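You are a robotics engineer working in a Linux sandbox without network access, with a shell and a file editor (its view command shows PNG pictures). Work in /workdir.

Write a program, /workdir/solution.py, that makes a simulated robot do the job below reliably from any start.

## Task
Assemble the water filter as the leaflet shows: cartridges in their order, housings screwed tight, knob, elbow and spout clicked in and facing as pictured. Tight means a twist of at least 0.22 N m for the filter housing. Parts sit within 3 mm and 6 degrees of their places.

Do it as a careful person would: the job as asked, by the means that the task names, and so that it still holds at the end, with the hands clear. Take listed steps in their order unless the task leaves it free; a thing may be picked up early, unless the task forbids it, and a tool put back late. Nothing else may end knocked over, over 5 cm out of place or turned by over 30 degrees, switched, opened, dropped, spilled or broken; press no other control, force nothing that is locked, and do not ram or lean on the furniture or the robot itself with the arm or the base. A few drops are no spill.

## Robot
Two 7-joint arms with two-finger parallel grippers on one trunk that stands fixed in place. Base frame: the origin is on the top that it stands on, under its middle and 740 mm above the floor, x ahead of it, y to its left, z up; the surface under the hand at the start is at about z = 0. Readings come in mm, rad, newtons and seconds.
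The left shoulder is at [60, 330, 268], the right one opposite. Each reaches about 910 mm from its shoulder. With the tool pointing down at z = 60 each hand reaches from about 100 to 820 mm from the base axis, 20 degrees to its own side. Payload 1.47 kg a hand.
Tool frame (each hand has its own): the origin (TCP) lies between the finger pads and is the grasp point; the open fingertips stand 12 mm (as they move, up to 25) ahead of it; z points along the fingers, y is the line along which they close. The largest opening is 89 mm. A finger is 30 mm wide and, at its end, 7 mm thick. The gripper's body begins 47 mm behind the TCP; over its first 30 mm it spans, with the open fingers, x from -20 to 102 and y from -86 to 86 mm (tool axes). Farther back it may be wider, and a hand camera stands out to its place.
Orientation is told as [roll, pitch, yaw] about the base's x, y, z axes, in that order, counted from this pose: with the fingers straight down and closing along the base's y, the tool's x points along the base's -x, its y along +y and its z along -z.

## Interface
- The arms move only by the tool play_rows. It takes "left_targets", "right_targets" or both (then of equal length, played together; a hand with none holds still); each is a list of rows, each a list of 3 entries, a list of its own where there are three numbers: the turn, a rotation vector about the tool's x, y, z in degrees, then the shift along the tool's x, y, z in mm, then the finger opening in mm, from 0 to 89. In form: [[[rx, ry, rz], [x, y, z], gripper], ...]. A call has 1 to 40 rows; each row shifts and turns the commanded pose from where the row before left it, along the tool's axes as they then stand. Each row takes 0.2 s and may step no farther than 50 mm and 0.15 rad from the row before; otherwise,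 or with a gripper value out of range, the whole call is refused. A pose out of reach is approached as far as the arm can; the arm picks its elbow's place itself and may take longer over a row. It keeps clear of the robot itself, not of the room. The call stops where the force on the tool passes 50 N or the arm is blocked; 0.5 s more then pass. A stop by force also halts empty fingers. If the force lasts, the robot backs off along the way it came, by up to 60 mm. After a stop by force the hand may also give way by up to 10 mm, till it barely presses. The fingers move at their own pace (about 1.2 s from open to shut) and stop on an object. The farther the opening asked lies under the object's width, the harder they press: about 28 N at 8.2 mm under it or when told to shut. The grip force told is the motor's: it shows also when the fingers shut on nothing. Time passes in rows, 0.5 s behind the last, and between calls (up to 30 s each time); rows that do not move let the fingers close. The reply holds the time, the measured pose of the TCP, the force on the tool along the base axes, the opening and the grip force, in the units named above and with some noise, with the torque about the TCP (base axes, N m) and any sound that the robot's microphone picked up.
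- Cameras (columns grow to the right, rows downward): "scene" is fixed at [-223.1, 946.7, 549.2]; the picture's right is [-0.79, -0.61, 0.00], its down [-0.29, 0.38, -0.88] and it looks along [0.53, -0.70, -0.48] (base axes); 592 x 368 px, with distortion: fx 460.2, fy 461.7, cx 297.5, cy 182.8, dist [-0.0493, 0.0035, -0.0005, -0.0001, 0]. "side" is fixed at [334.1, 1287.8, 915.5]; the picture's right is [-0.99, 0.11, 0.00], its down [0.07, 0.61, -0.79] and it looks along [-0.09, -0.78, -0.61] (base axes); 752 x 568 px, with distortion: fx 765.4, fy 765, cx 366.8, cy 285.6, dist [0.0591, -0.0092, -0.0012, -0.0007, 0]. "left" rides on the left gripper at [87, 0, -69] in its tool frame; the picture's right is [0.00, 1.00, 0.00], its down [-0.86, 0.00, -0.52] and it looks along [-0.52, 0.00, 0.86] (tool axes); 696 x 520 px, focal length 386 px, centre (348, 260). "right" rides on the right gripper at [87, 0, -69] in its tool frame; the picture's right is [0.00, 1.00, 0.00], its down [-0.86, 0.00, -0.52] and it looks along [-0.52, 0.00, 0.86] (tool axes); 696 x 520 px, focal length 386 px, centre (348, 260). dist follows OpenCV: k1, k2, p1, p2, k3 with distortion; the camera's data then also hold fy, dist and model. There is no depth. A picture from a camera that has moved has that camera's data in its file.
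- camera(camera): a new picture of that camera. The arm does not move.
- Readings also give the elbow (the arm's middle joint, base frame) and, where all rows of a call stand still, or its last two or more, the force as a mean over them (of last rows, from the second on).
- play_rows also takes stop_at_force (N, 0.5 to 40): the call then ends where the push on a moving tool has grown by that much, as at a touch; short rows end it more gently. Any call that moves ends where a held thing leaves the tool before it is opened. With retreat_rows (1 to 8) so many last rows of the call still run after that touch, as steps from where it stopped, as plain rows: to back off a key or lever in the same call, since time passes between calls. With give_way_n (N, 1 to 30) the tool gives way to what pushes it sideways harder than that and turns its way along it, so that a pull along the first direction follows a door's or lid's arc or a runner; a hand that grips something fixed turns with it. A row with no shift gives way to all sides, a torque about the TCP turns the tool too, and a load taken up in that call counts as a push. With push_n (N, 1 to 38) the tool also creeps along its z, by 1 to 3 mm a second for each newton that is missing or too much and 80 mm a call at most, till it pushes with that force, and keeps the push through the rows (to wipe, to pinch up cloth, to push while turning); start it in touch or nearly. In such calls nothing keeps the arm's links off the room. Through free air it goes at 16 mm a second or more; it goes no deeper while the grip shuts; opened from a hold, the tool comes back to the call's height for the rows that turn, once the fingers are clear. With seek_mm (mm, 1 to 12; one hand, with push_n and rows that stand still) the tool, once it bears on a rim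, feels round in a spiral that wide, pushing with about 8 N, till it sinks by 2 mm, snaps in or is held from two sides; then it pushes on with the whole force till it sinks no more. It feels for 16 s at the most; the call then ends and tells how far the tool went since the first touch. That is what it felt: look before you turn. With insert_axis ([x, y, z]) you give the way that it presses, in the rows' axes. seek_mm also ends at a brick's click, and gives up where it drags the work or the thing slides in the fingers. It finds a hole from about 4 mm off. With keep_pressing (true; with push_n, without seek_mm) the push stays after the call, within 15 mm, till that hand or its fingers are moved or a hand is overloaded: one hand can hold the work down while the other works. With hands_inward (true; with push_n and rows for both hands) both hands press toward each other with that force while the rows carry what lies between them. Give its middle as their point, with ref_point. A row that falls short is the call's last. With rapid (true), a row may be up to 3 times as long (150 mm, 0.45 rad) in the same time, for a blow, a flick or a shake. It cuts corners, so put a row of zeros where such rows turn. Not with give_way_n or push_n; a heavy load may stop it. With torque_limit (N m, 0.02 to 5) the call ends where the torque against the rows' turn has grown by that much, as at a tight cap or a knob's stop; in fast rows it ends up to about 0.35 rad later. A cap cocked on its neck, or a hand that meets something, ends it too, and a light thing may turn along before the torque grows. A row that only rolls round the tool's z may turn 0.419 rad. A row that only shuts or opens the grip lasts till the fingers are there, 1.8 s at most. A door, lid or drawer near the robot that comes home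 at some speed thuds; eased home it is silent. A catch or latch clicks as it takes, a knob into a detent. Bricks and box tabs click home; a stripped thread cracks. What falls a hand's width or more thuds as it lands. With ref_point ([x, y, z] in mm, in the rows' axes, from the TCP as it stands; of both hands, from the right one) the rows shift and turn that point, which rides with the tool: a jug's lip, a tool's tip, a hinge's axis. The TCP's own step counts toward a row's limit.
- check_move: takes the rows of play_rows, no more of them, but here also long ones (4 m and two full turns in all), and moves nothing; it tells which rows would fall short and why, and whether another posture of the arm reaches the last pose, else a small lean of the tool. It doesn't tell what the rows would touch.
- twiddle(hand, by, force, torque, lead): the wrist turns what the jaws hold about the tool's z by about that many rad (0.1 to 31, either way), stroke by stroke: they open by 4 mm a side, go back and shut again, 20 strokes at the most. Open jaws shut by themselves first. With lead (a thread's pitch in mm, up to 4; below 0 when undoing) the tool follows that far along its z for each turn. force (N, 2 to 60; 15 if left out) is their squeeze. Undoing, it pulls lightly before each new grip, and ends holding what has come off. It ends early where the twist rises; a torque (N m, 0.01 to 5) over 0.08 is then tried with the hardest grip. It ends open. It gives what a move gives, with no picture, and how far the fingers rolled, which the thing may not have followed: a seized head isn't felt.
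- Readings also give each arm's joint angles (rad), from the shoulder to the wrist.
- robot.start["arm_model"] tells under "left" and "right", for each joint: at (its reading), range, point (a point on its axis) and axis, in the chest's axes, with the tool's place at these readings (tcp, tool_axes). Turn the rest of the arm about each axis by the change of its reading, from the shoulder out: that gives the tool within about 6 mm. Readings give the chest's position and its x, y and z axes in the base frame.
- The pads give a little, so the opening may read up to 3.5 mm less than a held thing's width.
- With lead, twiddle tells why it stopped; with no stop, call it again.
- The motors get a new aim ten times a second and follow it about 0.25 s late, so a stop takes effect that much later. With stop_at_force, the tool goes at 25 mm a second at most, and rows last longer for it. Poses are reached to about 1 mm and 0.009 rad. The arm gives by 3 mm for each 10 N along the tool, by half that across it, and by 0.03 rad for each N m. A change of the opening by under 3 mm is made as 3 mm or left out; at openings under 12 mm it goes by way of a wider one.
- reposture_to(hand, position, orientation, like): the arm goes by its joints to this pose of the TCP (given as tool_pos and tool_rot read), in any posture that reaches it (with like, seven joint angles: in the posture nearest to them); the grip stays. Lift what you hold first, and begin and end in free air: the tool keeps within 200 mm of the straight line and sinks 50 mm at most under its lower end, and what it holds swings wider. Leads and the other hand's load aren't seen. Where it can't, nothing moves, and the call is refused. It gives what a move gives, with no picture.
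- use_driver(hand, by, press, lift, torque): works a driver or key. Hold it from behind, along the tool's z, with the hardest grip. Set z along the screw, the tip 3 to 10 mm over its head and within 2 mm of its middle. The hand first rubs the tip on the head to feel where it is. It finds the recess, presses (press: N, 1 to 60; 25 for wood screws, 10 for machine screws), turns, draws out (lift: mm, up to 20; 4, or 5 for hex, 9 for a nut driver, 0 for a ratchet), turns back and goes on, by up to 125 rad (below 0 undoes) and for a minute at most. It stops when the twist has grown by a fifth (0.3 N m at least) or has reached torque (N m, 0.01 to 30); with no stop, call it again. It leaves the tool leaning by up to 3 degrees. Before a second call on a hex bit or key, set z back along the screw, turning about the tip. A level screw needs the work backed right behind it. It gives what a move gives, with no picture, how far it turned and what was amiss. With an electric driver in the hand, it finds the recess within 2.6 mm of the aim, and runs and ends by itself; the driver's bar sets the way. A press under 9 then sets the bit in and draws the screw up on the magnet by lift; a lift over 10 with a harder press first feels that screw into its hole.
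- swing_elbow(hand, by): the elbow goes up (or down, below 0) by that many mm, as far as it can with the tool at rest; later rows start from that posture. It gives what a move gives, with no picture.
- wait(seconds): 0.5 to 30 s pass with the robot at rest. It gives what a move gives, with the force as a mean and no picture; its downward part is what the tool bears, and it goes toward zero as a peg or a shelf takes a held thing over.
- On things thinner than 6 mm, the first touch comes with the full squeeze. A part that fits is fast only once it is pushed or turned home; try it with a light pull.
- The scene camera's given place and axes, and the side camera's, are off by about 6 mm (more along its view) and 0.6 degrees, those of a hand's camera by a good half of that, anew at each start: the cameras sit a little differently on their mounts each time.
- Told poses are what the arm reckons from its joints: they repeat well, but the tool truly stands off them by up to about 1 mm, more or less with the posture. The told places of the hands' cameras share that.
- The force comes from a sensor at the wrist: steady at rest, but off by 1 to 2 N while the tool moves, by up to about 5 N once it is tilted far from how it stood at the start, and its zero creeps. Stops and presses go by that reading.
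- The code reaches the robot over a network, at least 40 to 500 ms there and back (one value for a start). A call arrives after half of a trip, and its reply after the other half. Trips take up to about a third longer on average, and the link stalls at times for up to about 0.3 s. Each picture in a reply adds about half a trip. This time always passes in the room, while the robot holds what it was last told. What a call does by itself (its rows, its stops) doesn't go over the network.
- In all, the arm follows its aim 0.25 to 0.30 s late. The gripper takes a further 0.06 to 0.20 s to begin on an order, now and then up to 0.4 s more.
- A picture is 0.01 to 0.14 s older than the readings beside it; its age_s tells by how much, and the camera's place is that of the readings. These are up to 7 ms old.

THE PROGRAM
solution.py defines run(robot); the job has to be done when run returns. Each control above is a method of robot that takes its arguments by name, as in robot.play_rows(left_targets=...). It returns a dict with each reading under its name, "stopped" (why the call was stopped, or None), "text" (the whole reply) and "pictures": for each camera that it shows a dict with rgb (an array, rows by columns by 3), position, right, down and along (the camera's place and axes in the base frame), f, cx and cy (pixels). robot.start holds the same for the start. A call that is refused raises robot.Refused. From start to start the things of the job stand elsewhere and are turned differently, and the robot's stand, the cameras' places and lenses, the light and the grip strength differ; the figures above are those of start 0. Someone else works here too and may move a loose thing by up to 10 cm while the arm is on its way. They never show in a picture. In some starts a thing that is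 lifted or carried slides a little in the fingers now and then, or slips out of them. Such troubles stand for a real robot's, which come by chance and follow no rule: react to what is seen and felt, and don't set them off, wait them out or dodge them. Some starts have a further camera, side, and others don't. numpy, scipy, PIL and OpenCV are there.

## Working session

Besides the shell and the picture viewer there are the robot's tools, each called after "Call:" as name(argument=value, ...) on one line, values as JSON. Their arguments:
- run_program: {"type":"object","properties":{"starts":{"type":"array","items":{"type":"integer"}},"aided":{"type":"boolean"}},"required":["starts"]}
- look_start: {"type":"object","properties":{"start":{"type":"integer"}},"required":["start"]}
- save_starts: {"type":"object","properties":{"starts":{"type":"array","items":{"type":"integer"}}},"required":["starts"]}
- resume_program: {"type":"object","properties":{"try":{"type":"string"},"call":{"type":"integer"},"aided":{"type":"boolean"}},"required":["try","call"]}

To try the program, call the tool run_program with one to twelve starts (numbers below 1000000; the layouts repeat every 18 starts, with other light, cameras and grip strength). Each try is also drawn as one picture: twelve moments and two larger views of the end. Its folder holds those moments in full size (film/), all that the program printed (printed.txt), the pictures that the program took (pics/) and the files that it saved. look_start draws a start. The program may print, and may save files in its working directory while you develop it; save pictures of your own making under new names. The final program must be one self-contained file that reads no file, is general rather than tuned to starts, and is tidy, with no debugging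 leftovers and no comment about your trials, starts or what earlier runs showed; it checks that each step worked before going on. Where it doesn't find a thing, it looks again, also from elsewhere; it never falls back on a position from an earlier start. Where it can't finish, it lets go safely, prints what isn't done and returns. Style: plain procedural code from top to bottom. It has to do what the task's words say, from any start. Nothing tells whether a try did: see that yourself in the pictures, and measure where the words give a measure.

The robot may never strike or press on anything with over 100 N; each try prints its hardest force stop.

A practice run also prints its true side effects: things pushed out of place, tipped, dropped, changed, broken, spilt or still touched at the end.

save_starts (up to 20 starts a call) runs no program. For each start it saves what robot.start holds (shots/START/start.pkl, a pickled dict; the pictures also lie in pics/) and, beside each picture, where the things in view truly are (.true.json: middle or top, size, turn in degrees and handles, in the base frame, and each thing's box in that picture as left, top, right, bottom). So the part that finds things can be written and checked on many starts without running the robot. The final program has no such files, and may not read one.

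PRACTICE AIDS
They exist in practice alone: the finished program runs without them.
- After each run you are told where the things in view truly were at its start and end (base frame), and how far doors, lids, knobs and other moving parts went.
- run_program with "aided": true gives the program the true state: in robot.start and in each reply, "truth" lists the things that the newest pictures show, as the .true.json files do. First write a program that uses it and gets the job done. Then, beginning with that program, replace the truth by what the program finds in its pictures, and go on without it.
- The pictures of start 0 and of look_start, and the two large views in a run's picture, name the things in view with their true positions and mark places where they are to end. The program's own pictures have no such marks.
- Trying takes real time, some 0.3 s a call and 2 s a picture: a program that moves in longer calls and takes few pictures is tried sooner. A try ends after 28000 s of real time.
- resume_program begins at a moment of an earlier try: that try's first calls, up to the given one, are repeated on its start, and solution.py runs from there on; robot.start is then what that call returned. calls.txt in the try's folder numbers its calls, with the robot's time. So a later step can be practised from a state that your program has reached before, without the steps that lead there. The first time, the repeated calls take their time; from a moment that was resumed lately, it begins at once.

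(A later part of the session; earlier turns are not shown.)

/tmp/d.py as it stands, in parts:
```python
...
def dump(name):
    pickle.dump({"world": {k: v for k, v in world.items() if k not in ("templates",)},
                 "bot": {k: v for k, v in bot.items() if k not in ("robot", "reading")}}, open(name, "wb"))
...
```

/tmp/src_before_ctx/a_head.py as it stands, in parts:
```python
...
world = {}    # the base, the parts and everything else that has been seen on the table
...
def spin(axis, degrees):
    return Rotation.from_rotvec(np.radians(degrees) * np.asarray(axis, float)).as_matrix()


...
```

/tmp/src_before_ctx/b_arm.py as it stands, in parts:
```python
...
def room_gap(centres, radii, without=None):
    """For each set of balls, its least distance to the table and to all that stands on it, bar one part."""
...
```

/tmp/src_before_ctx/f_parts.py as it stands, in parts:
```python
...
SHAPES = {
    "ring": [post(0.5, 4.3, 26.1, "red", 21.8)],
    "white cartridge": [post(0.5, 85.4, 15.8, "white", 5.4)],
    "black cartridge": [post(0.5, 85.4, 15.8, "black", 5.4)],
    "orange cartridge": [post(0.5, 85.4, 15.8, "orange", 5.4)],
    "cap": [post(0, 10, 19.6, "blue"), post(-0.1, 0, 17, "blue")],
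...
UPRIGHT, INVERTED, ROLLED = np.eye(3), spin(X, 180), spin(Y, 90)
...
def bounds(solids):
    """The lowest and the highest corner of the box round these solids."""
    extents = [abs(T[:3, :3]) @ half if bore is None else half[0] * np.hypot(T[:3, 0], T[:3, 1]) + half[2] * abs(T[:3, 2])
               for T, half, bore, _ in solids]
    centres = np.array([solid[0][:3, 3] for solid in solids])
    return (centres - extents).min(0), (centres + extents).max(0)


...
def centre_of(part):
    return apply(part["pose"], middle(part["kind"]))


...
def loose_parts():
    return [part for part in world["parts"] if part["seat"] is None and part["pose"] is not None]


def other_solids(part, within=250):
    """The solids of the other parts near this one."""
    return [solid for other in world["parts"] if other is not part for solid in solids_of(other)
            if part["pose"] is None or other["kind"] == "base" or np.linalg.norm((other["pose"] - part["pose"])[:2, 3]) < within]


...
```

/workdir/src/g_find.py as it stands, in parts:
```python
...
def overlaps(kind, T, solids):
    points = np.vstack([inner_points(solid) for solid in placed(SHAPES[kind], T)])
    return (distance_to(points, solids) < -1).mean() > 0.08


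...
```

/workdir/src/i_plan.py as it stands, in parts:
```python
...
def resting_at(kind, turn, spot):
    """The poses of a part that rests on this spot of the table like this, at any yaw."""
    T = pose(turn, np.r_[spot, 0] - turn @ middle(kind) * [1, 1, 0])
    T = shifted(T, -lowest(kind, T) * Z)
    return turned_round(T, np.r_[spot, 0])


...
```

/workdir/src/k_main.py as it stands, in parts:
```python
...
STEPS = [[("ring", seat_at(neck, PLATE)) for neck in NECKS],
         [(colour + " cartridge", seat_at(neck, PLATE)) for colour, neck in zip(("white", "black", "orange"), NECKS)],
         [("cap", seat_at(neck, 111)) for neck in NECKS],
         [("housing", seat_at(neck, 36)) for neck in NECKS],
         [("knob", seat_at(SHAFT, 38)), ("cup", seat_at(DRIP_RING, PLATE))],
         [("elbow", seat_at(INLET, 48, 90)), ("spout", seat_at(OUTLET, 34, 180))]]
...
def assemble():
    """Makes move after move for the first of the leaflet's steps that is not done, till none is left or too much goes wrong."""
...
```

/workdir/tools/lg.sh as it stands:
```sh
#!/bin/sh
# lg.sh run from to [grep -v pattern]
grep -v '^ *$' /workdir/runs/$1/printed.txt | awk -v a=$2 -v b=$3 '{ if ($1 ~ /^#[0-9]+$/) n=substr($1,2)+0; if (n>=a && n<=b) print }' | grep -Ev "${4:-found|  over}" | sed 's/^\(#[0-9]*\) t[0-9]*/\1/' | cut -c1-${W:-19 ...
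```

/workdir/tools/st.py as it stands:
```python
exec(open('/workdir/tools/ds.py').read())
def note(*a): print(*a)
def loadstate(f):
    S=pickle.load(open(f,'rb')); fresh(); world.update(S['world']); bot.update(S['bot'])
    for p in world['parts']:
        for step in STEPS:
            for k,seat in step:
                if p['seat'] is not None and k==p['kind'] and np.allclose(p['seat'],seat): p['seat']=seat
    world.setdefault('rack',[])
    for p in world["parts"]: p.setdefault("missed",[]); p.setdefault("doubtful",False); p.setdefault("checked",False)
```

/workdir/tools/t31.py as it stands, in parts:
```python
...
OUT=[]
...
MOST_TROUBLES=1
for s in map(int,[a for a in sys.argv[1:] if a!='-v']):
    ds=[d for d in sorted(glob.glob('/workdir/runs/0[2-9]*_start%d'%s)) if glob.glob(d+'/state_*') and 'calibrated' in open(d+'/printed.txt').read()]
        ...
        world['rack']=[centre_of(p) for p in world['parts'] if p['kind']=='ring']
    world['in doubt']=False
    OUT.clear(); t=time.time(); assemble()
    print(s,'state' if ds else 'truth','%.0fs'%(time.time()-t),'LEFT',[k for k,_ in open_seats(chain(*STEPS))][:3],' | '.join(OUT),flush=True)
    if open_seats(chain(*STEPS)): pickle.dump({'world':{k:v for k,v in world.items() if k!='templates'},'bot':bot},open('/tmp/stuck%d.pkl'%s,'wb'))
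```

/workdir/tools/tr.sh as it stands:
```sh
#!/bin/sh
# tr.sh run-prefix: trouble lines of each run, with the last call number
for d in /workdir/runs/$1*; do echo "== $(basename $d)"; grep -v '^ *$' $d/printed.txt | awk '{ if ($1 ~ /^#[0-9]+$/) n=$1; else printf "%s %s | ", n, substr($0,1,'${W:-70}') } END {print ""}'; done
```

Call:
run_program(starts=[90,92,95,97,98,99,101,102,103,104,106,107], aided=true)

```text
start 90: the program ran to its end; ended at 1675 s after 808 calls; force stops 0; side effects: none; picture: runs/036_start90/film.png
truly, at the start (base frame, mm): filter base middle [245.0, 195.0, 29.0], turned -90.0 degrees; sealing ring middle [87.0, 475.0, 13.0], turned 89.0 degrees; sediment cartridge middle [324.0, 412.0, 43.0], turned 39.0 degrees; cartridge cap middle [412.0, 352.0, 6.0], turned 79.0 degrees; sealing ring middle [170.0, 474.0, 13.0], turned 89.0 degrees; carbon cartridge middle [420.0, 600.0, 43.0], turned -13.0 degrees; cartridge cap middle [135.0, 229.0, 6.0], turned -2.0 degrees; sealing ring middle [253.0, 473.0, 13.0], turned 89.0 degrees; mineral cartridge middle [16.0, 472.0, 43.0], turned 65.0 degrees; cartridge cap middle [387.0, 287.0, 6.0], turned -178.0 degrees; drip cup middle [366.0, 12.0, 10.0], turned 165.0 degrees; filter housing middle [416.0, 146.0, 26.0], turned 124.0 degrees; filter housing middle [488.0, -121.0, 26.0], turned -112.0 degrees; filter housing middle [71.0, -108.0, 26.0], turned -42.0 degrees; filter spout middle [327.0, -146.0, 88.0], turned -94.0 degrees; inlet elbow middle [354.0, 134.0, 8.0], turned 112.0 degrees
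truly, at the end (base frame, mm): filter base middle [244.0, 195.0, 29.0], turned -90.0 degrees; sealing ring middle [265.0, 212.0, 34.0], turned -43.0 degrees; sediment cartridge middle [265.0, 295.0, 75.0], turned 91.0 degrees; cartridge cap middle [264.0, 213.0, 117.0], turned 93.0 degrees; sealing ring middle [263.0, 131.0, 34.0], turned -30.0 degrees; carbon cartridge middle [264.0, 212.0, 75.0], turned -12.0 degrees; cartridge cap middle [264.0, 131.0, 117.0], turned -47.0 degrees; sealing ring middle [264.0, 295.0, 34.0], turned -108.0 degrees; mineral cartridge middle [264.0, 131.0, 75.0], turned 21.0 degrees; cartridge cap middle [265.0, 295.0, 117.0], turned 179.0 degrees; drip cup middle [217.0, 57.0, 42.0], turned -135.0 degrees; filter housing middle [265.0, 213.0, 86.0], turned -112.0 degrees; filter housing middle [265.0, 295.0, 86.0], turned 90.0 degrees; filter housing middle [264.0, 131.0, 86.0], turned -109.0 degrees; filter spout middle [250.0, 57.0, 112.0], turned -90.0 degrees; inlet elbow middle [215.0, 356.0, 54.0], turned -90.0 degrees

start 92: the program ran to its end; ended at 2062 s after 828 calls; force stops 0; side effects: none; picture: runs/036_start92/film.png
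truly, at the start (base frame, mm): filter base middle [298.0, 52.0, 29.0], turned -92.0 degrees; sealing ring middle [360.0, 333.0, 13.0], turned 99.0 degrees; sediment cartridge middle [213.0, 412.0, 43.0], turned 33.0 degrees; cartridge cap middle [427.0, 102.0, 6.0], turned 121.0 degrees; sealing ring middle [442.0, 346.0, 13.0], turned 99.0 degrees; carbon cartridge middle [493.0, 119.0, 43.0], turned -7.0 degrees; cartridge cap middle [134.0, 240.0, 6.0], turned 120.0 degrees; sealing ring middle [524.0, 359.0, 13.0], turned 99.0 degrees; mineral cartridge middle [499.0, 426.0, 43.0], turned 30.0 degrees; cartridge cap middle [450.0, -26.0, 6.0], turned 116.0 degrees; drip cup middle [415.0, -118.0, 10.0], turned 170.0 degrees; filter housing middle [119.0, -67.0, 26.0], turned 140.0 degrees; filter housing middle [150.0, -220.0, 26.0], turned 78.0 degrees; filter housing middle [480.0, -217.0, 26.0], turned -165.0 degrees; filter spout middle [373.0, -277.0, 88.0], turned -90.0 degrees; inlet elbow middle [389.0, -336.0, 8.0], turned 152.0 degrees
truly, at the end (base frame, mm): filter base middle [298.0, 52.0, 29.0], turned -92.0 degrees; sealing ring middle [318.0, 69.0, 34.0], turned -80.0 degrees; sediment cartridge middle [321.0, 151.0, 75.0], turned -118.0 degrees; cartridge cap middle [319.0, 68.0, 117.0], turned 106.0 degrees; sealing ring middle [321.0, 152.0, 34.0], turned 75.0 degrees; carbon cartridge middle [318.0, 69.0, 75.0], turned -8.0 degrees; sealing ring middle [316.0, -14.0, 34.0], turned -61.0 degrees; mineral cartridge middle [316.0, -13.0, 75.0], turned -32.0 degrees; cartridge cap middle [321.0, 150.0, 117.0], turned 129.0 degrees; drip cup middle [266.0, -85.0, 42.0], turned 149.0 degrees; filter housing middle [316.0, -13.0, 86.0],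 turned 34.0 degrees; filter housing middle [321.0, 151.0, 86.0], turned 21.0 degrees; filter housing middle [318.0, 69.0, 86.0], turned -39.0 degrees; filter spout middle [300.0, -87.0, 112.0], turned -90.0 degrees; inlet elbow middle [273.0, 213.0, 54.0], turned -91.0 degrees; tap knob middle [257.0, 30.0, 48.0], turned 10.0 degrees

start 95: the program ran to its end; ended at 1523 s after 676 calls; force stops 0; side effects: none; picture: runs/036_start95/film.png
truly, at the start (base frame, mm): filter base middle [284.0, 208.0, 29.0], turned -89.0 degrees; sealing ring middle [185.0, 480.0, 13.0], turned 82.0 degrees; sediment cartridge middle [161.0, 248.0, 43.0], turned 72.0 degrees; cartridge cap middle [400.0, 76.0, 6.0], turned 146.0 degrees; sealing ring middle [268.0, 469.0, 13.0], turned 82.0 degrees; carbon cartridge middle [535.0, 460.0, 43.0], turned 158.0 degrees; cartridge cap middle [440.0, 247.0, 6.0], turned 2.0 degrees; sealing ring middle [350.0, 458.0, 13.0], turned 82.0 degrees; mineral cartridge middle [403.0, 354.0, 43.0], turned 16.0 degrees; cartridge cap middle [474.0, 349.0, 6.0], turned -158.0 degrees; drip cup middle [474.0, 180.0, 10.0], turned 54.0 degrees; filter housing middle [448.0, -21.0, 26.0], turned 88.0 degrees; filter housing middle [342.0, -13.0, 50.0], turned 81.0 degrees; filter housing middle [137.0, 54.0, 26.0], turned 77.0 degrees; filter spout middle [395.0, -131.0, 88.0], turned -83.0 degrees; inlet elbow middle [194.0, -126.0, 8.0], turned 61.0 degrees
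truly, at the end (base frame, mm): filter base middle [284.0, 208.0, 29.0], turned -89.0 degrees; sealing ring middle [305.0, 145.0, 34.0], turned -1.0 degrees; sediment cartridge middle [302.0, 308.0, 75.0], turned 39.0 degrees; cartridge cap middle [305.0, 143.0, 117.0], turned 58.0 degrees; sealing ring middle [304.0, 225.0, 34.0], turned 20.0 degrees; carbon cartridge middle [304.0, 226.0, 75.0], turned -171.0 degrees; cartridge cap middle [302.0, 308.0, 117.0], turned 5.0 degrees; sealing ring middle [303.0, 309.0, 34.0], turned 148.0 degrees; mineral cartridge middle [305.0, 144.0, 75.0], turned -28.0 degrees; cartridge cap middle [304.0, 226.0, 117.0], turned -82.0 degrees; drip cup middle [259.0, 70.0, 42.0], turned 70.0 degrees; filter housing middle [303.0, 226.0, 86.0], turned -70.0 degrees; filter housing middle [302.0, 308.0, 86.0], turned 115.0 degrees; filter housing middle [305.0, 144.0, 86.0], turned 4.0 degrees; filter spout middle [292.0, 70.0, 112.0], turned -88.0 degrees; inlet elbow middle [251.0, 368.0, 54.0], turned -90.0 degrees

start 97: the program ran to its end; ended at 1643 s after 698 calls; force stops 0; side effects: none; picture: runs/036_start97/film.png
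truly, at the start (base frame, mm): filter base middle [295.0, 345.0, 29.0], turned -90.0 degrees; sealing ring middle [205.0, 643.0, 13.0], turned 90.0 degrees; sediment cartridge middle [445.0, 729.0, 43.0], turned -179.0 degrees; cartridge cap middle [532.0, 674.0, 6.0], turned -86.0 degrees; sealing ring middle [288.0, 642.0, 13.0], turned 90.0 degrees; carbon cartridge middle [109.0, 670.0, 43.0], turned -136.0 degrees; cartridge cap middle [181.0, 476.0, 6.0], turned -28.0 degrees; sealing ring middle [371.0, 642.0, 13.0], turned 90.0 degrees; mineral cartridge middle [347.0, 756.0, 43.0], turned -53.0 degrees; cartridge cap middle [449.0, 547.0, 6.0], turned 1.0 degrees; drip cup middle [169.0, 185.0, 10.0], turned 87.0 degrees; filter housing middle [128.0, -22.0, 26.0], turned 133.0 degrees; filter housing middle [54.0, 175.0, 26.0], turned 134.0 degrees; filter housing middle [439.0, 396.0, 26.0], turned -31.0 degrees; filter spout middle [388.0, 88.0, 88.0], turned -77.0 degrees; inlet elbow middle [481.0, 123.0, 8.0], turned 45.0 degrees
truly, at the end (base frame, mm): filter base middle [293.0, 344.0, 29.0], turned -90.0 degrees; sealing ring middle [313.0, 362.0, 34.0], turned 105.0 degrees; sediment cartridge middle [312.0, 444.0, 75.0], turned 152.0 degrees; cartridge cap middle [314.0, 362.0, 117.0], turned -116.0 degrees; sealing ring middle [313.0, 445.0, 34.0], turned 60.0 degrees; carbon cartridge middle [313.0, 362.0, 75.0], turned 149.0 degrees; cartridge cap middle [313.0, 281.0, 117.0], turned -13.0 degrees; sealing ring middle [313.0, 280.0, 34.0], turned 64.0 degrees; mineral cartridge middle [314.0, 280.0, 75.0], turned -128.0 degrees; cartridge cap middle [312.0, 444.0, 117.0], turned -13.0 degrees; drip cup middle [266.0, 207.0, 42.0],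 turned 43.0 degrees; filter housing middle [313.0, 362.0, 86.0], turned -155.0 degrees; filter housing middle [313.0, 280.0, 86.0], turned 23.0 degrees; filter housing middle [312.0, 444.0, 86.0], turned 134.0 degrees; filter spout middle [300.0, 207.0, 112.0], turned -90.0 degrees; inlet elbow middle [262.0, 505.0, 54.0], turned -90.0 degrees

start 98: the program ran to its end; ended at 1539 s after 730 calls; force stops 0; side effects: none; picture: runs/036_start98/film.png
truly, at the start (base frame, mm): filter base middle [304.0, 215.0, 29.0], turned -91.0 degrees; sealing ring middle [149.0, 504.0, 13.0], turned 129.0 degrees; sediment cartridge middle [516.0, 577.0, 43.0], turned -24.0 degrees; cartridge cap middle [362.0, 462.0, 6.0], turned -27.0 degrees; sealing ring middle [213.0, 557.0, 13.0], turned 129.0 degrees; carbon cartridge middle [114.0, 432.0, 43.0], turned 26.0 degrees; cartridge cap middle [435.0, 437.0, 6.0], turned 72.0 degrees; sealing ring middle [278.0, 609.0, 13.0], turned 129.0 degrees; mineral cartridge middle [408.0, 327.0, 43.0], turned -177.0 degrees; cartridge cap middle [186.0, 279.0, 6.0], turned 76.0 degrees; drip cup middle [463.0, 63.0, 10.0], turned 4.0 degrees; filter housing middle [85.0, 114.0, 26.0], turned -92.0 degrees; filter housing middle [443.0, 208.0, 26.0], turned -161.0 degrees; filter housing middle [487.0, -71.0, 26.0], turned -55.0 degrees; filter spout middle [371.0, -91.0, 88.0], turned -92.0 degrees; inlet elbow middle [182.0, 130.0, 8.0], turned -60.0 degrees
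truly, at the end (base frame, mm): filter base middle [303.0, 215.0, 29.0], turned -91.0 degrees; sealing ring middle [321.0, 151.0, 34.0], turned 56.0 degrees; sediment cartridge middle [324.0, 316.0, 75.0], turned -54.0 degrees; cartridge cap middle [323.0, 233.0, 117.0], turned -58.0 degrees; sealing ring middle [323.0, 233.0, 34.0], turned 100.0 degrees; carbon cartridge middle [323.0, 233.0, 75.0], turned 25.0 degrees; cartridge cap middle [324.0, 316.0, 117.0], turned 57.0 degrees; sealing ring middle [323.0, 316.0, 34.0], turned 108.0 degrees; mineral cartridge middle [323.0, 151.0, 75.0], turned 153.0 degrees; cartridge cap middle [323.0, 151.0, 117.0], turned 75.0 degrees; drip cup middle [272.0, 78.0, 42.0], turned 13.0 degrees; filter housing middle [322.0, 151.0, 86.0], turned 67.0 degrees; filter housing middle [324.0, 315.0, 86.0], turned -24.0 degrees; filter housing middle [323.0, 233.0, 86.0], turned -51.0 degrees; filter spout middle [307.0, 78.0, 112.0], turned -92.0 degrees; inlet elbow middle [274.0, 376.0, 54.0], turned -90.0 degrees

start 99: the program ran to its end; ended at 1411 s after 638 calls; force stops 0; side effects: none; picture: runs/036_start99/film.png
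truly, at the start (base frame, mm): filter base middle [314.0, 139.0, 29.0], turned -87.0 degrees; sealing ring middle [285.0, 482.0, 13.0], turned 81.0 degrees; sediment cartridge middle [434.0, 314.0, 43.0], turned 175.0 degrees; cartridge cap middle [127.0, 247.0, 6.0], turned -166.0 degrees; sealing ring middle [367.0, 469.0, 13.0], turned 81.0 degrees; carbon cartridge middle [485.0, 288.0, 43.0], turned -86.0 degrees; cartridge cap middle [217.0, 370.0, 6.0], turned 114.0 degrees; sealing ring middle [449.0, 457.0, 13.0], turned 81.0 degrees; mineral cartridge middle [179.0, 571.0, 43.0], turned 58.0 degrees; cartridge cap middle [455.0, 383.0, 6.0], turned -53.0 degrees; drip cup middle [470.0, 18.0, 10.0], turned -164.0 degrees; filter housing middle [277.0, -93.0, 50.0], turned 100.0 degrees; filter housing middle [139.0, -18.0, 26.0], turned 32.0 degrees; filter housing middle [490.0, -120.0, 26.0], turned 6.0 degrees; filter spout middle [363.0, -170.0, 88.0], turned -91.0 degrees; inlet elbow middle [270.0, -237.0, 8.0], turned 91.0 degrees
truly, at the end (base frame, mm): filter base middle [313.0, 139.0, 29.0], turned -86.0 degrees; sealing ring middle [337.0, 77.0, 34.0], turned -57.0 degrees; sediment cartridge middle [327.0, 240.0, 75.0], turned 169.0 degrees; cartridge cap middle [337.0, 76.0, 117.0], turned -178.0 degrees; sealing ring middle [326.0, 241.0, 34.0], turned 48.0 degrees; carbon cartridge middle [331.0, 158.0, 75.0], turned -16.0 degrees; cartridge cap middle [331.0, 158.0, 117.0], turned 42.0 degrees; sealing ring middle [331.0, 158.0, 34.0], turned 65.0 degrees; mineral cartridge middle [337.0, 76.0, 75.0], turned -29.0 degrees; cartridge cap middle [327.0, 239.0, 117.0], turned -45.0 degrees; drip cup middle [294.0, -1.0, 42.0], turned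 -146.0 degrees; filter housing middle [326.0, 240.0, 86.0], turned 167.0 degrees; filter housing middle [337.0, 77.0, 86.0], turned -33.0 degrees; filter housing middle [332.0, 158.0, 86.0], turned 66.0 degrees; filter spout middle [328.0, 3.0, 112.0], turned -89.0 degrees; inlet elbow middle [273.0, 298.0, 54.0], turned -87.0 degrees

start 101: the program ran to its end; ended at 1361 s after 579 calls; force stops 0; side effects: none; picture: runs/036_start101/film.png
truly, at the start (base frame, mm): filter base middle [295.0, 95.0, 29.0], turned -90.0 degrees; sealing ring middle [156.0, 435.0, 13.0], turned 53.0 degrees; sediment cartridge middle [413.0, 52.0, 43.0], turned -79.0 degrees; cartridge cap middle [491.0, 324.0, 6.0], turned 115.0 degrees; sealing ring middle [222.0, 385.0, 13.0], turned 53.0 degrees; carbon cartridge middle [382.0, 498.0, 43.0], turned 58.0 degrees; cartridge cap middle [429.0, 239.0, 6.0], turned -56.0 degrees; sealing ring middle [289.0, 335.0, 13.0], turned 53.0 degrees; mineral cartridge middle [178.0, 64.0, 43.0], turned -141.0 degrees; cartridge cap middle [475.0, 170.0, 6.0], turned 120.0 degrees; drip cup middle [139.0, -86.0, 10.0], turned 104.0 degrees; filter housing middle [265.0, -129.0, 26.0], turned -15.0 degrees; filter housing middle [161.0, -11.0, 26.0], turned -8.0 degrees; filter housing middle [450.0, -36.0, 26.0], turned -174.0 degrees; filter spout middle [373.0, -210.0, 88.0], turned -93.0 degrees; inlet elbow middle [336.0, -273.0, 8.0], turned 0.0 degrees
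truly, at the end (base frame, mm): filter base middle [295.0, 95.0, 29.0], turned -90.0 degrees; sealing ring middle [315.0, 113.0, 34.0], turned 167.0 degrees; sediment cartridge middle [315.0, 195.0, 75.0], turned -79.0 degrees; cartridge cap middle [315.0, 30.0, 117.0], turned -80.0 degrees; sealing ring middle [314.0, 32.0, 34.0], turned -107.0 degrees; carbon cartridge middle [316.0, 113.0, 75.0], turned -3.0 degrees; cartridge cap middle [315.0, 194.0, 117.0], turned -86.0 degrees; sealing ring middle [314.0, 196.0, 34.0], turned 3.0 degrees; mineral cartridge middle [315.0, 31.0, 75.0], turned -141.0 degrees; cartridge cap middle [315.0, 113.0, 117.0], turned 105.0 degrees; drip cup middle [131.0, -230.0, 10.0], turned -110.0 degrees; filter housing middle [315.0, 31.0, 86.0], turned 65.0 degrees; filter housing middle [315.0, 195.0, 86.0], turned -32.0 degrees; filter housing middle [315.0, 113.0, 86.0], turned 129.0 degrees; filter spout middle [373.0, -210.0, 88.0], turned -93.0 degrees; inlet elbow middle [336.0, -273.0, 8.0], turned 0.0 degrees

start 102: the program ran to its end; ended at 1616 s after 735 calls; force stops 0; side effects: none; picture: runs/036_start102/film.png
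truly, at the start (base frame, mm): filter base middle [316.0, 177.0, 29.0], turned -89.0 degrees; sealing ring middle [269.0, 470.0, 13.0], turned 99.0 degrees; sediment cartridge middle [520.0, 509.0, 43.0], turned -100.0 degrees; cartridge cap middle [139.0, 482.0, 6.0], turned 76.0 degrees; sealing ring middle [351.0, 483.0, 13.0], turned 99.0 degrees; carbon cartridge middle [495.0, 116.0, 43.0], turned -152.0 degrees; cartridge cap middle [457.0, 219.0, 6.0], turned 178.0 degrees; sealing ring middle [433.0, 497.0, 13.0], turned 99.0 degrees; mineral cartridge middle [432.0, 293.0, 43.0], turned -115.0 degrees; cartridge cap middle [481.0, 400.0, 6.0], turned -64.0 degrees; drip cup middle [477.0, -96.0, 10.0], turned -78.0 degrees; filter housing middle [140.0, -98.0, 26.0], turned -5.0 degrees; filter housing middle [331.0, -97.0, 26.0], turned 40.0 degrees; filter housing middle [164.0, 9.0, 26.0], turned -51.0 degrees; filter spout middle [361.0, -202.0, 88.0], turned -94.0 degrees; inlet elbow middle [475.0, -173.0, 8.0], turned -111.0 degrees
truly, at the end (base frame, mm): filter base middle [315.0, 177.0, 29.0], turned -89.0 degrees; sealing ring middle [336.0, 113.0, 34.0], turned -27.0 degrees; sediment cartridge middle [335.0, 277.0, 75.0], turned -129.0 degrees; cartridge cap middle [337.0, 113.0, 117.0], turned 31.0 degrees; sealing ring middle [333.0, 277.0, 34.0], turned 77.0 degrees; carbon cartridge middle [335.0, 194.0, 75.0], turned -1.0 degrees; cartridge cap middle [335.0, 277.0, 117.0], turned 133.0 degrees; sealing ring middle [335.0, 196.0, 34.0], turned 110.0 degrees; mineral cartridge middle [336.0, 113.0, 75.0], turned -145.0 degrees; cartridge cap middle [335.0, 194.0, 117.0], turned -94.0 degrees; drip cup middle [289.0, 39.0, 42.0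], turned -77.0 degrees; filter housing middle [335.0, 195.0, 86.0], turned -70.0 degrees; filter housing middle [334.0, 277.0, 86.0], turned -71.0 degrees; filter housing middle [336.0, 113.0, 86.0], turned 159.0 degrees; filter spout middle [323.0, 39.0, 112.0], turned -90.0 degrees; inlet elbow middle [284.0, 337.0, 54.0], turned -90.0 degrees

start 103: the program ran to its end; ended at 1772 s after 842 calls; force stops 0; side effects: none; picture: runs/036_start103/film.png
truly, at the start (base frame, mm): filter base middle [245.0, 95.0, 29.0], turned -90.0 degrees; sealing ring middle [161.0, 383.0, 13.0], turned 101.0 degrees; sediment cartridge middle [65.0, 112.0, 43.0], turned 18.0 degrees; cartridge cap middle [414.0, 386.0, 6.0], turned 102.0 degrees; sealing ring middle [242.0, 398.0, 13.0], turned 101.0 degrees; carbon cartridge middle [355.0, 0.0, 43.0], turned 152.0 degrees; cartridge cap middle [387.0, 315.0, 6.0], turned -128.0 degrees; sealing ring middle [324.0, 414.0, 13.0], turned 101.0 degrees; mineral cartridge middle [448.0, 225.0, 43.0], turned 32.0 degrees; cartridge cap middle [375.0, -93.0, 6.0], turned 45.0 degrees; drip cup middle [124.0, -25.0, 10.0], turned 159.0 degrees; filter housing middle [61.0, -168.0, 26.0], turned -145.0 degrees; filter housing middle [414.0, 107.0, 26.0], turned -92.0 degrees; filter housing middle [413.0, -158.0, 26.0], turned -110.0 degrees; filter spout middle [293.0, -177.0, 88.0], turned -93.0 degrees; inlet elbow middle [410.0, 21.0, 8.0], turned -35.0 degrees
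truly, at the end (base frame, mm): filter base middle [245.0, 95.0, 29.0], turned -90.0 degrees; sealing ring middle [265.0, 31.0, 34.0], turned 75.0 degrees; sediment cartridge middle [264.0, 195.0, 75.0], turned 62.0 degrees; cartridge cap middle [264.0, 113.0, 117.0], turned 58.0 degrees; sealing ring middle [264.0, 114.0, 34.0], turned 38.0 degrees; carbon cartridge middle [264.0, 113.0, 75.0], turned 153.0 degrees; cartridge cap middle [264.0, 195.0, 117.0], turned -143.0 degrees; sealing ring middle [265.0, 195.0, 34.0], turned 97.0 degrees; mineral cartridge middle [265.0, 32.0, 75.0], turned -74.0 degrees; cartridge cap middle [265.0, 31.0, 117.0], turned 105.0 degrees; drip cup middle [218.0, -43.0, 42.0], turned 21.0 degrees; filter housing middle [265.0, 113.0, 86.0], turned 10.0 degrees; filter housing middle [264.0, 195.0, 86.0], turned 24.0 degrees; filter housing middle [265.0, 31.0, 86.0], turned 72.0 degrees; filter spout middle [251.0, -43.0, 112.0], turned -90.0 degrees; inlet elbow middle [214.0, 256.0, 54.0], turned -89.0 degrees

start 104: the program ran to its end; ended at 1483 s after 688 calls; force stops 0; side effects: none; picture: runs/036_start104/film.png
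truly, at the start (base frame, mm): filter base middle [295.0, -5.0, 29.0], turned -90.0 degrees; sealing ring middle [258.0, 283.0, 13.0], turned 92.0 degrees; sediment cartridge middle [406.0, 137.0, 43.0], turned -138.0 degrees; cartridge cap middle [359.0, 437.0, 6.0], turned -75.0 degrees; sealing ring middle [341.0, 285.0, 13.0], turned 92.0 degrees; carbon cartridge middle [155.0, -37.0, 43.0], turned 38.0 degrees; cartridge cap middle [439.0, 77.0, 6.0], turned 100.0 degrees; sealing ring middle [424.0, 288.0, 13.0], turned 92.0 degrees; mineral cartridge middle [98.0, 29.0, 43.0], turned -138.0 degrees; cartridge cap middle [430.0, 196.0, 6.0], turned 87.0 degrees; drip cup middle [475.0, -182.0, 10.0], turned 137.0 degrees; filter housing middle [243.0, -238.0, 26.0], turned 10.0 degrees; filter housing middle [463.0, -62.0, 26.0], turned 98.0 degrees; filter housing middle [380.0, -232.0, 26.0], turned 66.0 degrees; filter spout middle [351.0, -353.0, 88.0], turned -91.0 degrees; inlet elbow middle [512.0, -275.0, 8.0], turned -24.0 degrees
truly, at the end (base frame, mm): filter base middle [294.0, -4.0, 29.0], turned -90.0 degrees; sealing ring middle [315.0, 95.0, 34.0], turned -19.0 degrees; sediment cartridge middle [314.0, 95.0, 75.0], turned -153.0 degrees; cartridge cap middle [315.0, -69.0, 117.0], turned -149.0 degrees; sealing ring middle [315.0, 13.0, 34.0], turned 42.0 degrees; carbon cartridge middle [315.0, 13.0, 75.0], turned 53.0 degrees; cartridge cap middle [315.0, 13.0, 117.0], turned 100.0 degrees; sealing ring middle [313.0, -68.0, 34.0], turned 1.0 degrees; mineral cartridge middle [314.0, -69.0, 75.0], turned -79.0 degrees; cartridge cap middle [314.0, 95.0, 117.0], turned 79.0 degrees; drip cup middle [267.0, -142.0, 42.0], turned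 -163.0 degrees; filter housing middle [315.0, 14.0, 86.0], turned -45.0 degrees; filter housing middle [315.0, 96.0, 86.0], turned -155.0 degrees; filter housing middle [314.0, -68.0, 86.0], turned 47.0 degrees; filter spout middle [300.0, -143.0, 112.0], turned -89.0 degrees; inlet elbow middle [265.0, 156.0, 54.0], turned -90.0 degrees

start 106: the program ran to its end; ended at 1548 s after 730 calls; force stops 0; side effects: none; picture: runs/036_start106/film.png
truly, at the start (base frame, mm): filter base middle [259.0, -6.0, 29.0], turned -91.0 degrees; sealing ring middle [189.0, 343.0, 13.0], turned 85.0 degrees; sediment cartridge middle [42.0, 220.0, 43.0], turned 166.0 degrees; cartridge cap middle [116.0, 59.0, 6.0], turned 113.0 degrees; sealing ring middle [271.0, 335.0, 13.0], turned 85.0 degrees; carbon cartridge middle [413.0, 113.0, 43.0], turned 171.0 degrees; cartridge cap middle [375.0, 228.0, 6.0], turned 142.0 degrees; sealing ring middle [354.0, 328.0, 13.0], turned 85.0 degrees; mineral cartridge middle [373.0, -62.0, 43.0], turned -27.0 degrees; cartridge cap middle [110.0, 142.0, 6.0], turned 126.0 degrees; drip cup middle [309.0, -258.0, 10.0], turned -166.0 degrees; filter housing middle [226.0, -282.0, 26.0], turned 104.0 degrees; filter housing middle [127.0, -64.0, 26.0], turned -55.0 degrees; filter housing middle [424.0, -238.0, 26.0], turned -63.0 degrees; filter spout middle [415.0, -347.0, 88.0], turned -84.0 degrees; inlet elbow middle [95.0, -231.0, 8.0], turned 35.0 degrees
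truly, at the end (base frame, mm): filter base middle [259.0, -5.0, 29.0], turned -91.0 degrees; sealing ring middle [278.0, -71.0, 34.0], turned -2.0 degrees; sediment cartridge middle [281.0, 94.0, 75.0], turned -91.0 degrees; cartridge cap middle [280.0, 12.0, 117.0], turned 67.0 degrees; sealing ring middle [278.0, 12.0, 34.0], turned -50.0 degrees; carbon cartridge middle [280.0, 12.0, 75.0], turned 111.0 degrees; sealing ring middle [281.0, 95.0, 34.0], turned 34.0 degrees; mineral cartridge middle [278.0, -70.0, 75.0], turned -43.0 degrees; cartridge cap middle [278.0, -71.0, 117.0], turned -174.0 degrees; drip cup middle [229.0, -143.0, 42.0], turned -166.0 degrees; filter housing middle [281.0, 94.0, 86.0], turned 167.0 degrees; filter housing middle [280.0, 12.0, 86.0], turned 112.0 degrees; filter housing middle [278.0, -70.0, 86.0], turned 100.0 degrees; filter spout middle [263.0, -144.0, 112.0], turned -90.0 degrees; inlet elbow middle [232.0, 156.0, 54.0], turned -91.0 degrees; tap knob middle [219.0, -28.0, 48.0], turned 173.0 degrees

start 107: the program ran to its end; ended at 1504 s after 727 calls; force stops 0; side effects: none; picture: runs/036_start107/film.png
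truly, at the start (base frame, mm): filter base middle [295.0, 145.0, 29.0], turned -90.0 degrees; sealing ring middle [203.0, 513.0, 13.0], turned 83.0 degrees; sediment cartridge middle [261.0, 427.0, 43.0], turned -119.0 degrees; cartridge cap middle [414.0, 346.0, 6.0], turned 149.0 degrees; sealing ring middle [285.0, 503.0, 13.0], turned 83.0 degrees; carbon cartridge middle [408.0, 11.0, 43.0], turned -60.0 degrees; cartridge cap middle [452.0, 227.0, 6.0], turned -39.0 degrees; sealing ring middle [368.0, 492.0, 13.0], turned 83.0 degrees; mineral cartridge middle [482.0, 359.0, 43.0], turned -89.0 degrees; cartridge cap middle [434.0, 99.0, 6.0], turned -166.0 degrees; drip cup middle [425.0, -84.0, 10.0], turned -3.0 degrees; filter housing middle [308.0, -101.0, 26.0], turned -123.0 degrees; filter housing middle [98.0, -183.0, 26.0], turned -47.0 degrees; filter housing middle [112.0, 92.0, 26.0], turned 84.0 degrees; filter spout middle [399.0, -199.0, 88.0], turned -97.0 degrees; inlet elbow middle [482.0, 34.0, 8.0], turned -129.0 degrees
truly, at the end (base frame, mm): filter base middle [293.0, 146.0, 29.0], turned -90.0 degrees; sealing ring middle [313.0, 82.0, 34.0], turned -60.0 degrees; sediment cartridge middle [313.0, 246.0, 75.0], turned -132.0 degrees; cartridge cap middle [313.0, 246.0, 117.0], turned 134.0 degrees; sealing ring middle [313.0, 165.0, 34.0], turned 20.0 degrees; carbon cartridge middle [313.0, 164.0, 75.0], turned -45.0 degrees; cartridge cap middle [313.0, 164.0, 117.0], turned -99.0 degrees; sealing ring middle [312.0, 245.0, 34.0], turned 65.0 degrees; mineral cartridge middle [313.0, 82.0, 75.0], turned -128.0 degrees; cartridge cap middle [313.0, 82.0, 117.0], turned -61.0 degrees; drip cup middle [266.0, 7.0, 42.0],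 turned 27.0 degrees; filter housing middle [312.0, 246.0, 86.0], turned 156.0 degrees; filter housing middle [314.0, 82.0, 86.0], turned 3.0 degrees; filter housing middle [313.0, 164.0, 86.0], turned 81.0 degrees; filter spout middle [300.0, 7.0, 112.0], turned -88.0 degrees; inlet elbow middle [262.0, 306.0, 54.0], turned -90.0 degrees
```

```bash
cd /workdir; tools/tr.sh 036
```

```text
== 036_start101
#529 the right hand was stopped: stopped in row 8 (right hand): the held th | #529 the cup slipped out of the right hand | #573 no hand can get at the cup | #573 no hand can get at the cup | #573 no hand can get at the cup | #573 no hand can get at the cup | #573 no hand can get at the cup | #573 no hand can get at the cup | #573 Not in place: cup, elbow, spout | 
== 036_start102
#613 the left hand was stopped: stopped in row 9 (left hand): the held thin | #613 the elbow slipped out of the left hand | #733 The water filter is assembled. | 
== 036_start103
#175 the fingers did not close on the ring | #475 the housing is not where it was | #809 The water filter is assembled. | 
== 036_start104
#687 The water filter is assembled. | 
== 036_start106
#716 The water filter is assembled. | 
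== 036_start107
#317 the fingers did not close on the cap | #723 The water filter is assembled. | 
== 036_start90
#89 the left hand was stopped: stopped in row 7 (left hand): the held thin | #89 the ring slipped out of the left hand | #156 the ring is not home | #248 the left hand was stopped: stopped in row 5 (left hand): the held thin | #248 the white cartridge slipped out of the left hand | #578 the housing has moved | #789 The water filter is assembled. | 
== 036_start92
#113 the ring is not home | #305 the fingers did not close on the cap | #534 the housing has moved | #823 The water filter is assembled. | 
== 036_start95
#673 The water filter is assembled. | 
== 036_start97
#417 the housing has moved | #694 The water filter is assembled. | 
== 036_start98
#724 The water filter is assembled. | 
== 036_start99
#634 The water filter is assembled. | 
```

```bash
cd /workdir; tools/lg.sh 036_start101 505 580; ls runs/036_start101 runs/036_start101/film; ls runs/036_start101/pics | tail -22; cat tools/t32.py; cat tools/pics.py
```

```text
#506 in hand knob 0.97 0.97 [0.1 -0.1 -0.0] [-0.1 0.2 0.0]
#506 aim knob [-0.8 0.2 0.1] [-1.3 0.4 0.1]
#509 in hand knob 0.95 0.95 [-0.0 -0.1 0.2] [0.0 0.1 0.0]
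#509 aim knob [-0.0 0.1 0.3] [-0.5 0.4 0.2]
#513   felt 0 [0.0 0.0 0.0] [-0.0 0.3 0.1]
#514   press 14 [-0.2 0.1 -0.4] [-2.1 -2.3 12.9] False
#515   press 17 [-0.1 0.2 -0.7] [-2.1 -2.2 16.1] False
#516   press 20 [-0.5 -0.3 -1.7] [0.0 -1.1 17.3] True
#522 seated? knob 1 0.64 [0.3 0.1 0.3] 0.25 0.00
#522 == MOVE cup right seat 3.19 lean 0>0 [138.2 -86.5 10.3] -> [266.6 -42.6 32.1]
#525 look_again cup 1 0.90 [-0.1 0.6 0.2] 0.48
#529 grip cup 42.80 [1.0 -0.3 -0.6]
the right hand was stopped: stopped in row 8 (right hand): the held thing left the tool; the commanded pose is now the measured one
the cup slipped out of the right hand
#548 seated? housing 4 0.71 [0.2 0.3 -0.4] 0.19 -0.03
#548 seated? housing 4 0.65 [0.4 0.7 -0.3] 0.68 -0.01
#548 seated? housing 4 0.70 [-0.0 0.0 -0.4] 0.18 -0.03
#548 seated? knob 4 0.51 [0.3 0.1 -0.2] 0.31 -0.00
#548 seated? cup 4 0.38 [-0.5 -0.1 -2.7] 0.54 -0.01
#573 look_again cup 3 0.72 [-0.5 1.0 0.9] 0.34
no hand can get at the cup
no hand can get at the cup
no hand can get at the cup
no hand can get at the cup
no hand can get at the cup
no hand can get at the cup
Not in place: cup, elbow, spout
#575 END
runs/036_start101:
calls.txt
film
film.png
log.pkl
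pics
printed.txt
solution.py
state_121.pkl
state_154.pkl
state_184.pkl
state_215.pkl
state_241.pkl
state_267.pkl
state_291.pkl
state_317.pkl
state_346.pkl
state_365.pkl
state_395.pkl
state_416.pkl
state_446.pkl
state_464.pkl
state_495.pkl
state_522.pkl
state_79.pkl

runs/036_start101/film:
00_0s.png
01_37s.png
02_79s.png
03_140s.png
04_202s.png
05_284s.png
06_397s.png
07_548s.png
08_811s.png
09_1013s.png
10_1197s.png
11_1361s.png
583_right.json
583_right.png
595_right.json
595_right.png
600_left.json
600_left.png
604_left.json
604_left.png
607_left.json
607_left.png
610_left.json
610_left.png
613_left.json
613_left.png
616_left.json
616_left.png
622_left.json
622_left.png
626_left.json
626_left.png
632_right.json
632_right.png
exec(open('/workdir/tools/st.py').read())
def note(*a): pass
s=int(sys.argv[1]); kind=sys.argv[2]
loadstate('/tmp/stuck%d.pkl'%s); world['unrest']=0
part=[p for p in loose_parts() if p['kind']==kind][0]; seat=[st for k,st in open_seats(chain(*STEPS)) if k==kind][0]
print(kind,centre_of(part),'z',part['pose'][:3,2],'x',part['pose'][:3,0],'base',world['base']['pose'][:3,3], 'clutter',clutter_distance(centre_of(part)[None]+np.array([0,40,80,150])[:,None]*Z))
_bw=best_way; LOG={}
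def best_way(hand,part,poses,in_hand,width,taking,rise):
    r=_bw(hand,part,poses,in_hand,width,taking,rise)
    balls=hand_balls((wide_for if taking else loose_for)(kind,width)); ways=np.array([way_at(kind,T,in_hand,rise) for T in poses])
    a=np.minimum(tool_gap(ways,balls,part),tool_gap(ways,hand_balls(width),part))
    k=('take' if taking else 'leave',hand[0],round(tilt_between(ways[0,1],pose(FINGERS_DOWN))/15)*15)
    LOG[k]=max(LOG.get(k,(False,-99)),(bool(r),round(a.max())))
    return r
def show(name,r):
    print(name,bool(r))
    for t,h in product(('take','leave'),'lr'): print('   ',t,h,' '.join('%d:%d%s'%(k[2],v[1],'*'*v[0]) for k,v in sorted(LOG.items()) if k[:2]==(t,h)))
    LOG.clear()
show('fitting',plan_fitting(part,seat))
show('standing',plan_standing(part,seat,free_spots(part))); print(np.array(free_spots(part)).round().tolist())
turn = max(rests(part["kind"]), key=lambda rest: rest[2] @ part["pose"][2, :3])
show('clearing',plan_move(part, resting_at(kind,turn,free_spots(part)[0])))
# pics.py run call,call,... [cols] [scale]
import sys,glob,cv2,numpy as np,os
d='/workdir/runs/'+sys.argv[1]; fs={int(os.path.basename(f).split('_')[0]):f for f in glob.glob(d+'/pics/*.png')}
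import pickle
L=pickle.load(open(d+'/log.pkl','rb')); files=[fs[k] for k in sorted(fs)][-len(L['views']):]
calls=[v['call'] for v in L['views']]
ims=[]
for c in map(int,sys.argv[2].split(',')):
    k=max(i for i,x in enumerate(calls) if x<=c); im=cv2.imread(files[k]); im=(255*(im/255.)**0.75).astype(np.uint8)
    cv2.putText(im,str(calls[k]),(5,25),0,0.9,(0,255,255),2); ims.append(im)
cols=int(sys.argv[3]) if len(sys.argv)>3 else 3; sc=float(sys.argv[4]) if len(sys.argv)>4 else 0.65
ims+=[ims[0]*0]*(-len(ims)%cols)
S=np.vstack([np.hstack(ims[i:i+cols]) for i in range(0,len(ims),cols)])
cv2.imwrite('/workdir/view/a.png',cv2.resize(S,None,fx=sc,fy=sc,interpolation=cv2.INTER_AREA))
```

View /workdir/runs/036_start101/film.png

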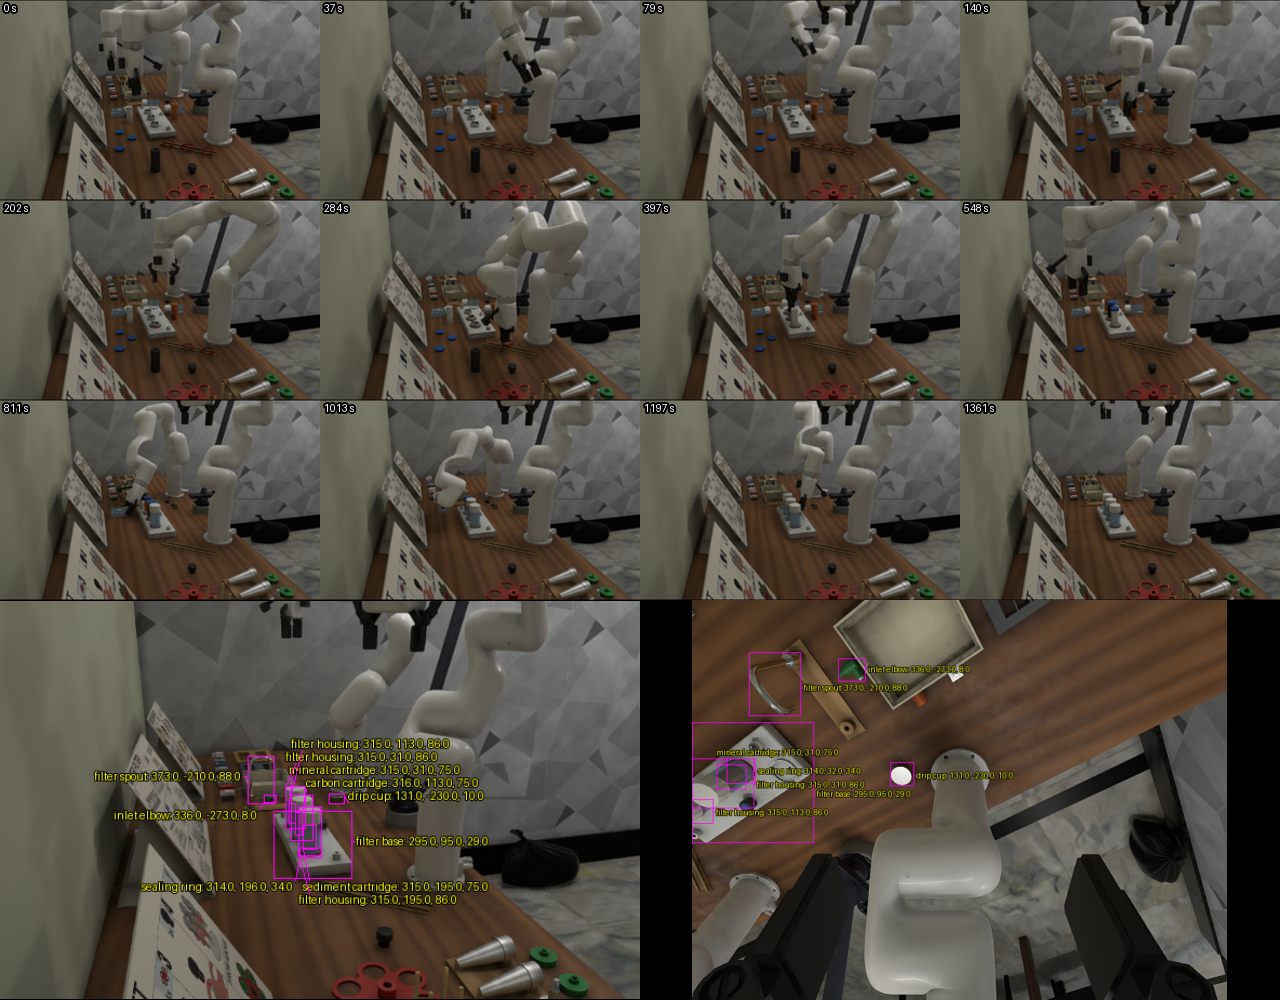

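```bash
cd /workdir; cat > tools/t50.py <<'EOF'
# t50.py state kind x y rest(U/I/R) [yaw]: plan to the end from a state with one part put elsewhere
src=open('/workdir/tools/t31.py').read(); exec(src[:src.index('for s in map')])
sys.argv.append('-v')
def trial(state,kind,x,y,rest,yaw=0):
    loadstate(state); world['in doubt']=False
    p=[p for p in loose_parts() if p['kind']==kind][0]
    turn={'U':UPRIGHT,'I':INVERTED,'R':ROLLED,'A':spin(X,90),'B':spin(X,-90)}[rest]
    p['pose']=resting_at(kind,turn,np.array([x,y]))[int(yaw)//15]
    if room_gap(centre_of(p)[None],np.array([bounds(SHAPES[kind])[1][1]]),p)<0 or overlaps(kind,p['pose'],world['fixed']+other_solids(p)): return None
    keep=STEPS[:]; k=[i for i,s in enumerate(STEPS) if any(kk==kind for kk,_ in s)][0]
    STEPS[:]=[[(kk,s) for kk,s in STEPS[k] if kk==kind and all(q['seat'] is not s for q in world['parts'])]]
    OUT.clear(); t=time.time()
    import io,contextlib
    with contextlib.redirect_stdout(io.StringIO()): assemble()
    ok=p['seat'] is not None; STEPS[:]=keep
    print(kind,rest,x,y,yaw,'OK' if ok else 'FAIL','%.0fs'%(time.time()-t),' | '.join(OUT),flush=True)
    if not ok: pickle.dump({'world':{k:v for k,v in world.items() if k!='templates'},'bot':bot},open('/tmp/stuck0.pkl','wb'))
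    return ok
if sys.argv[1]!='lib':
    trial(sys.argv[1],sys.argv[2],float(sys.argv[3]),float(sys.argv[4]),sys.argv[5],float(sys.argv[6]) if sys.argv[6]!='-v' else 0)
EOF
S=runs/036_start101/state_522.pkl; python tools/t50.py $S cup 200 -150 I;  python tools/t50.py $S cup 131 -230 U; python tools/t50.py $S cup 131 -230 I; python tools/t32.py 0 cup
```

```text
cup I 200.0 -150.0 0 FAIL 152s LOOKROUND
cup U 131.0 -230.0 0 OK 0s cup r 15>15 c10
cup I 131.0 -230.0 0 FAIL 86s 
cup [ 131.   -230.      9.55] z [ 0. -0. -1.] x [1. 0. 0.] base [294.26  95.47   0.06] clutter [117.46 121.95 136.81 166.39]
fitting False
    take l 
    take r 
    leave l 
    leave r 
standing False
    take l 
    take r 
    leave l 
    leave r 
[[132.0, -155.0], [132.0, 125.0], [532.0, -215.0], [152.0, -15.0], [412.0, 365.0], [432.0, -115.0], [452.0, 5.0], [172.0, -255.0]]
clearing True
    take l 0:4 15:15
    take r 0:4 15:15*
    leave l 
    leave r 15:44*
```

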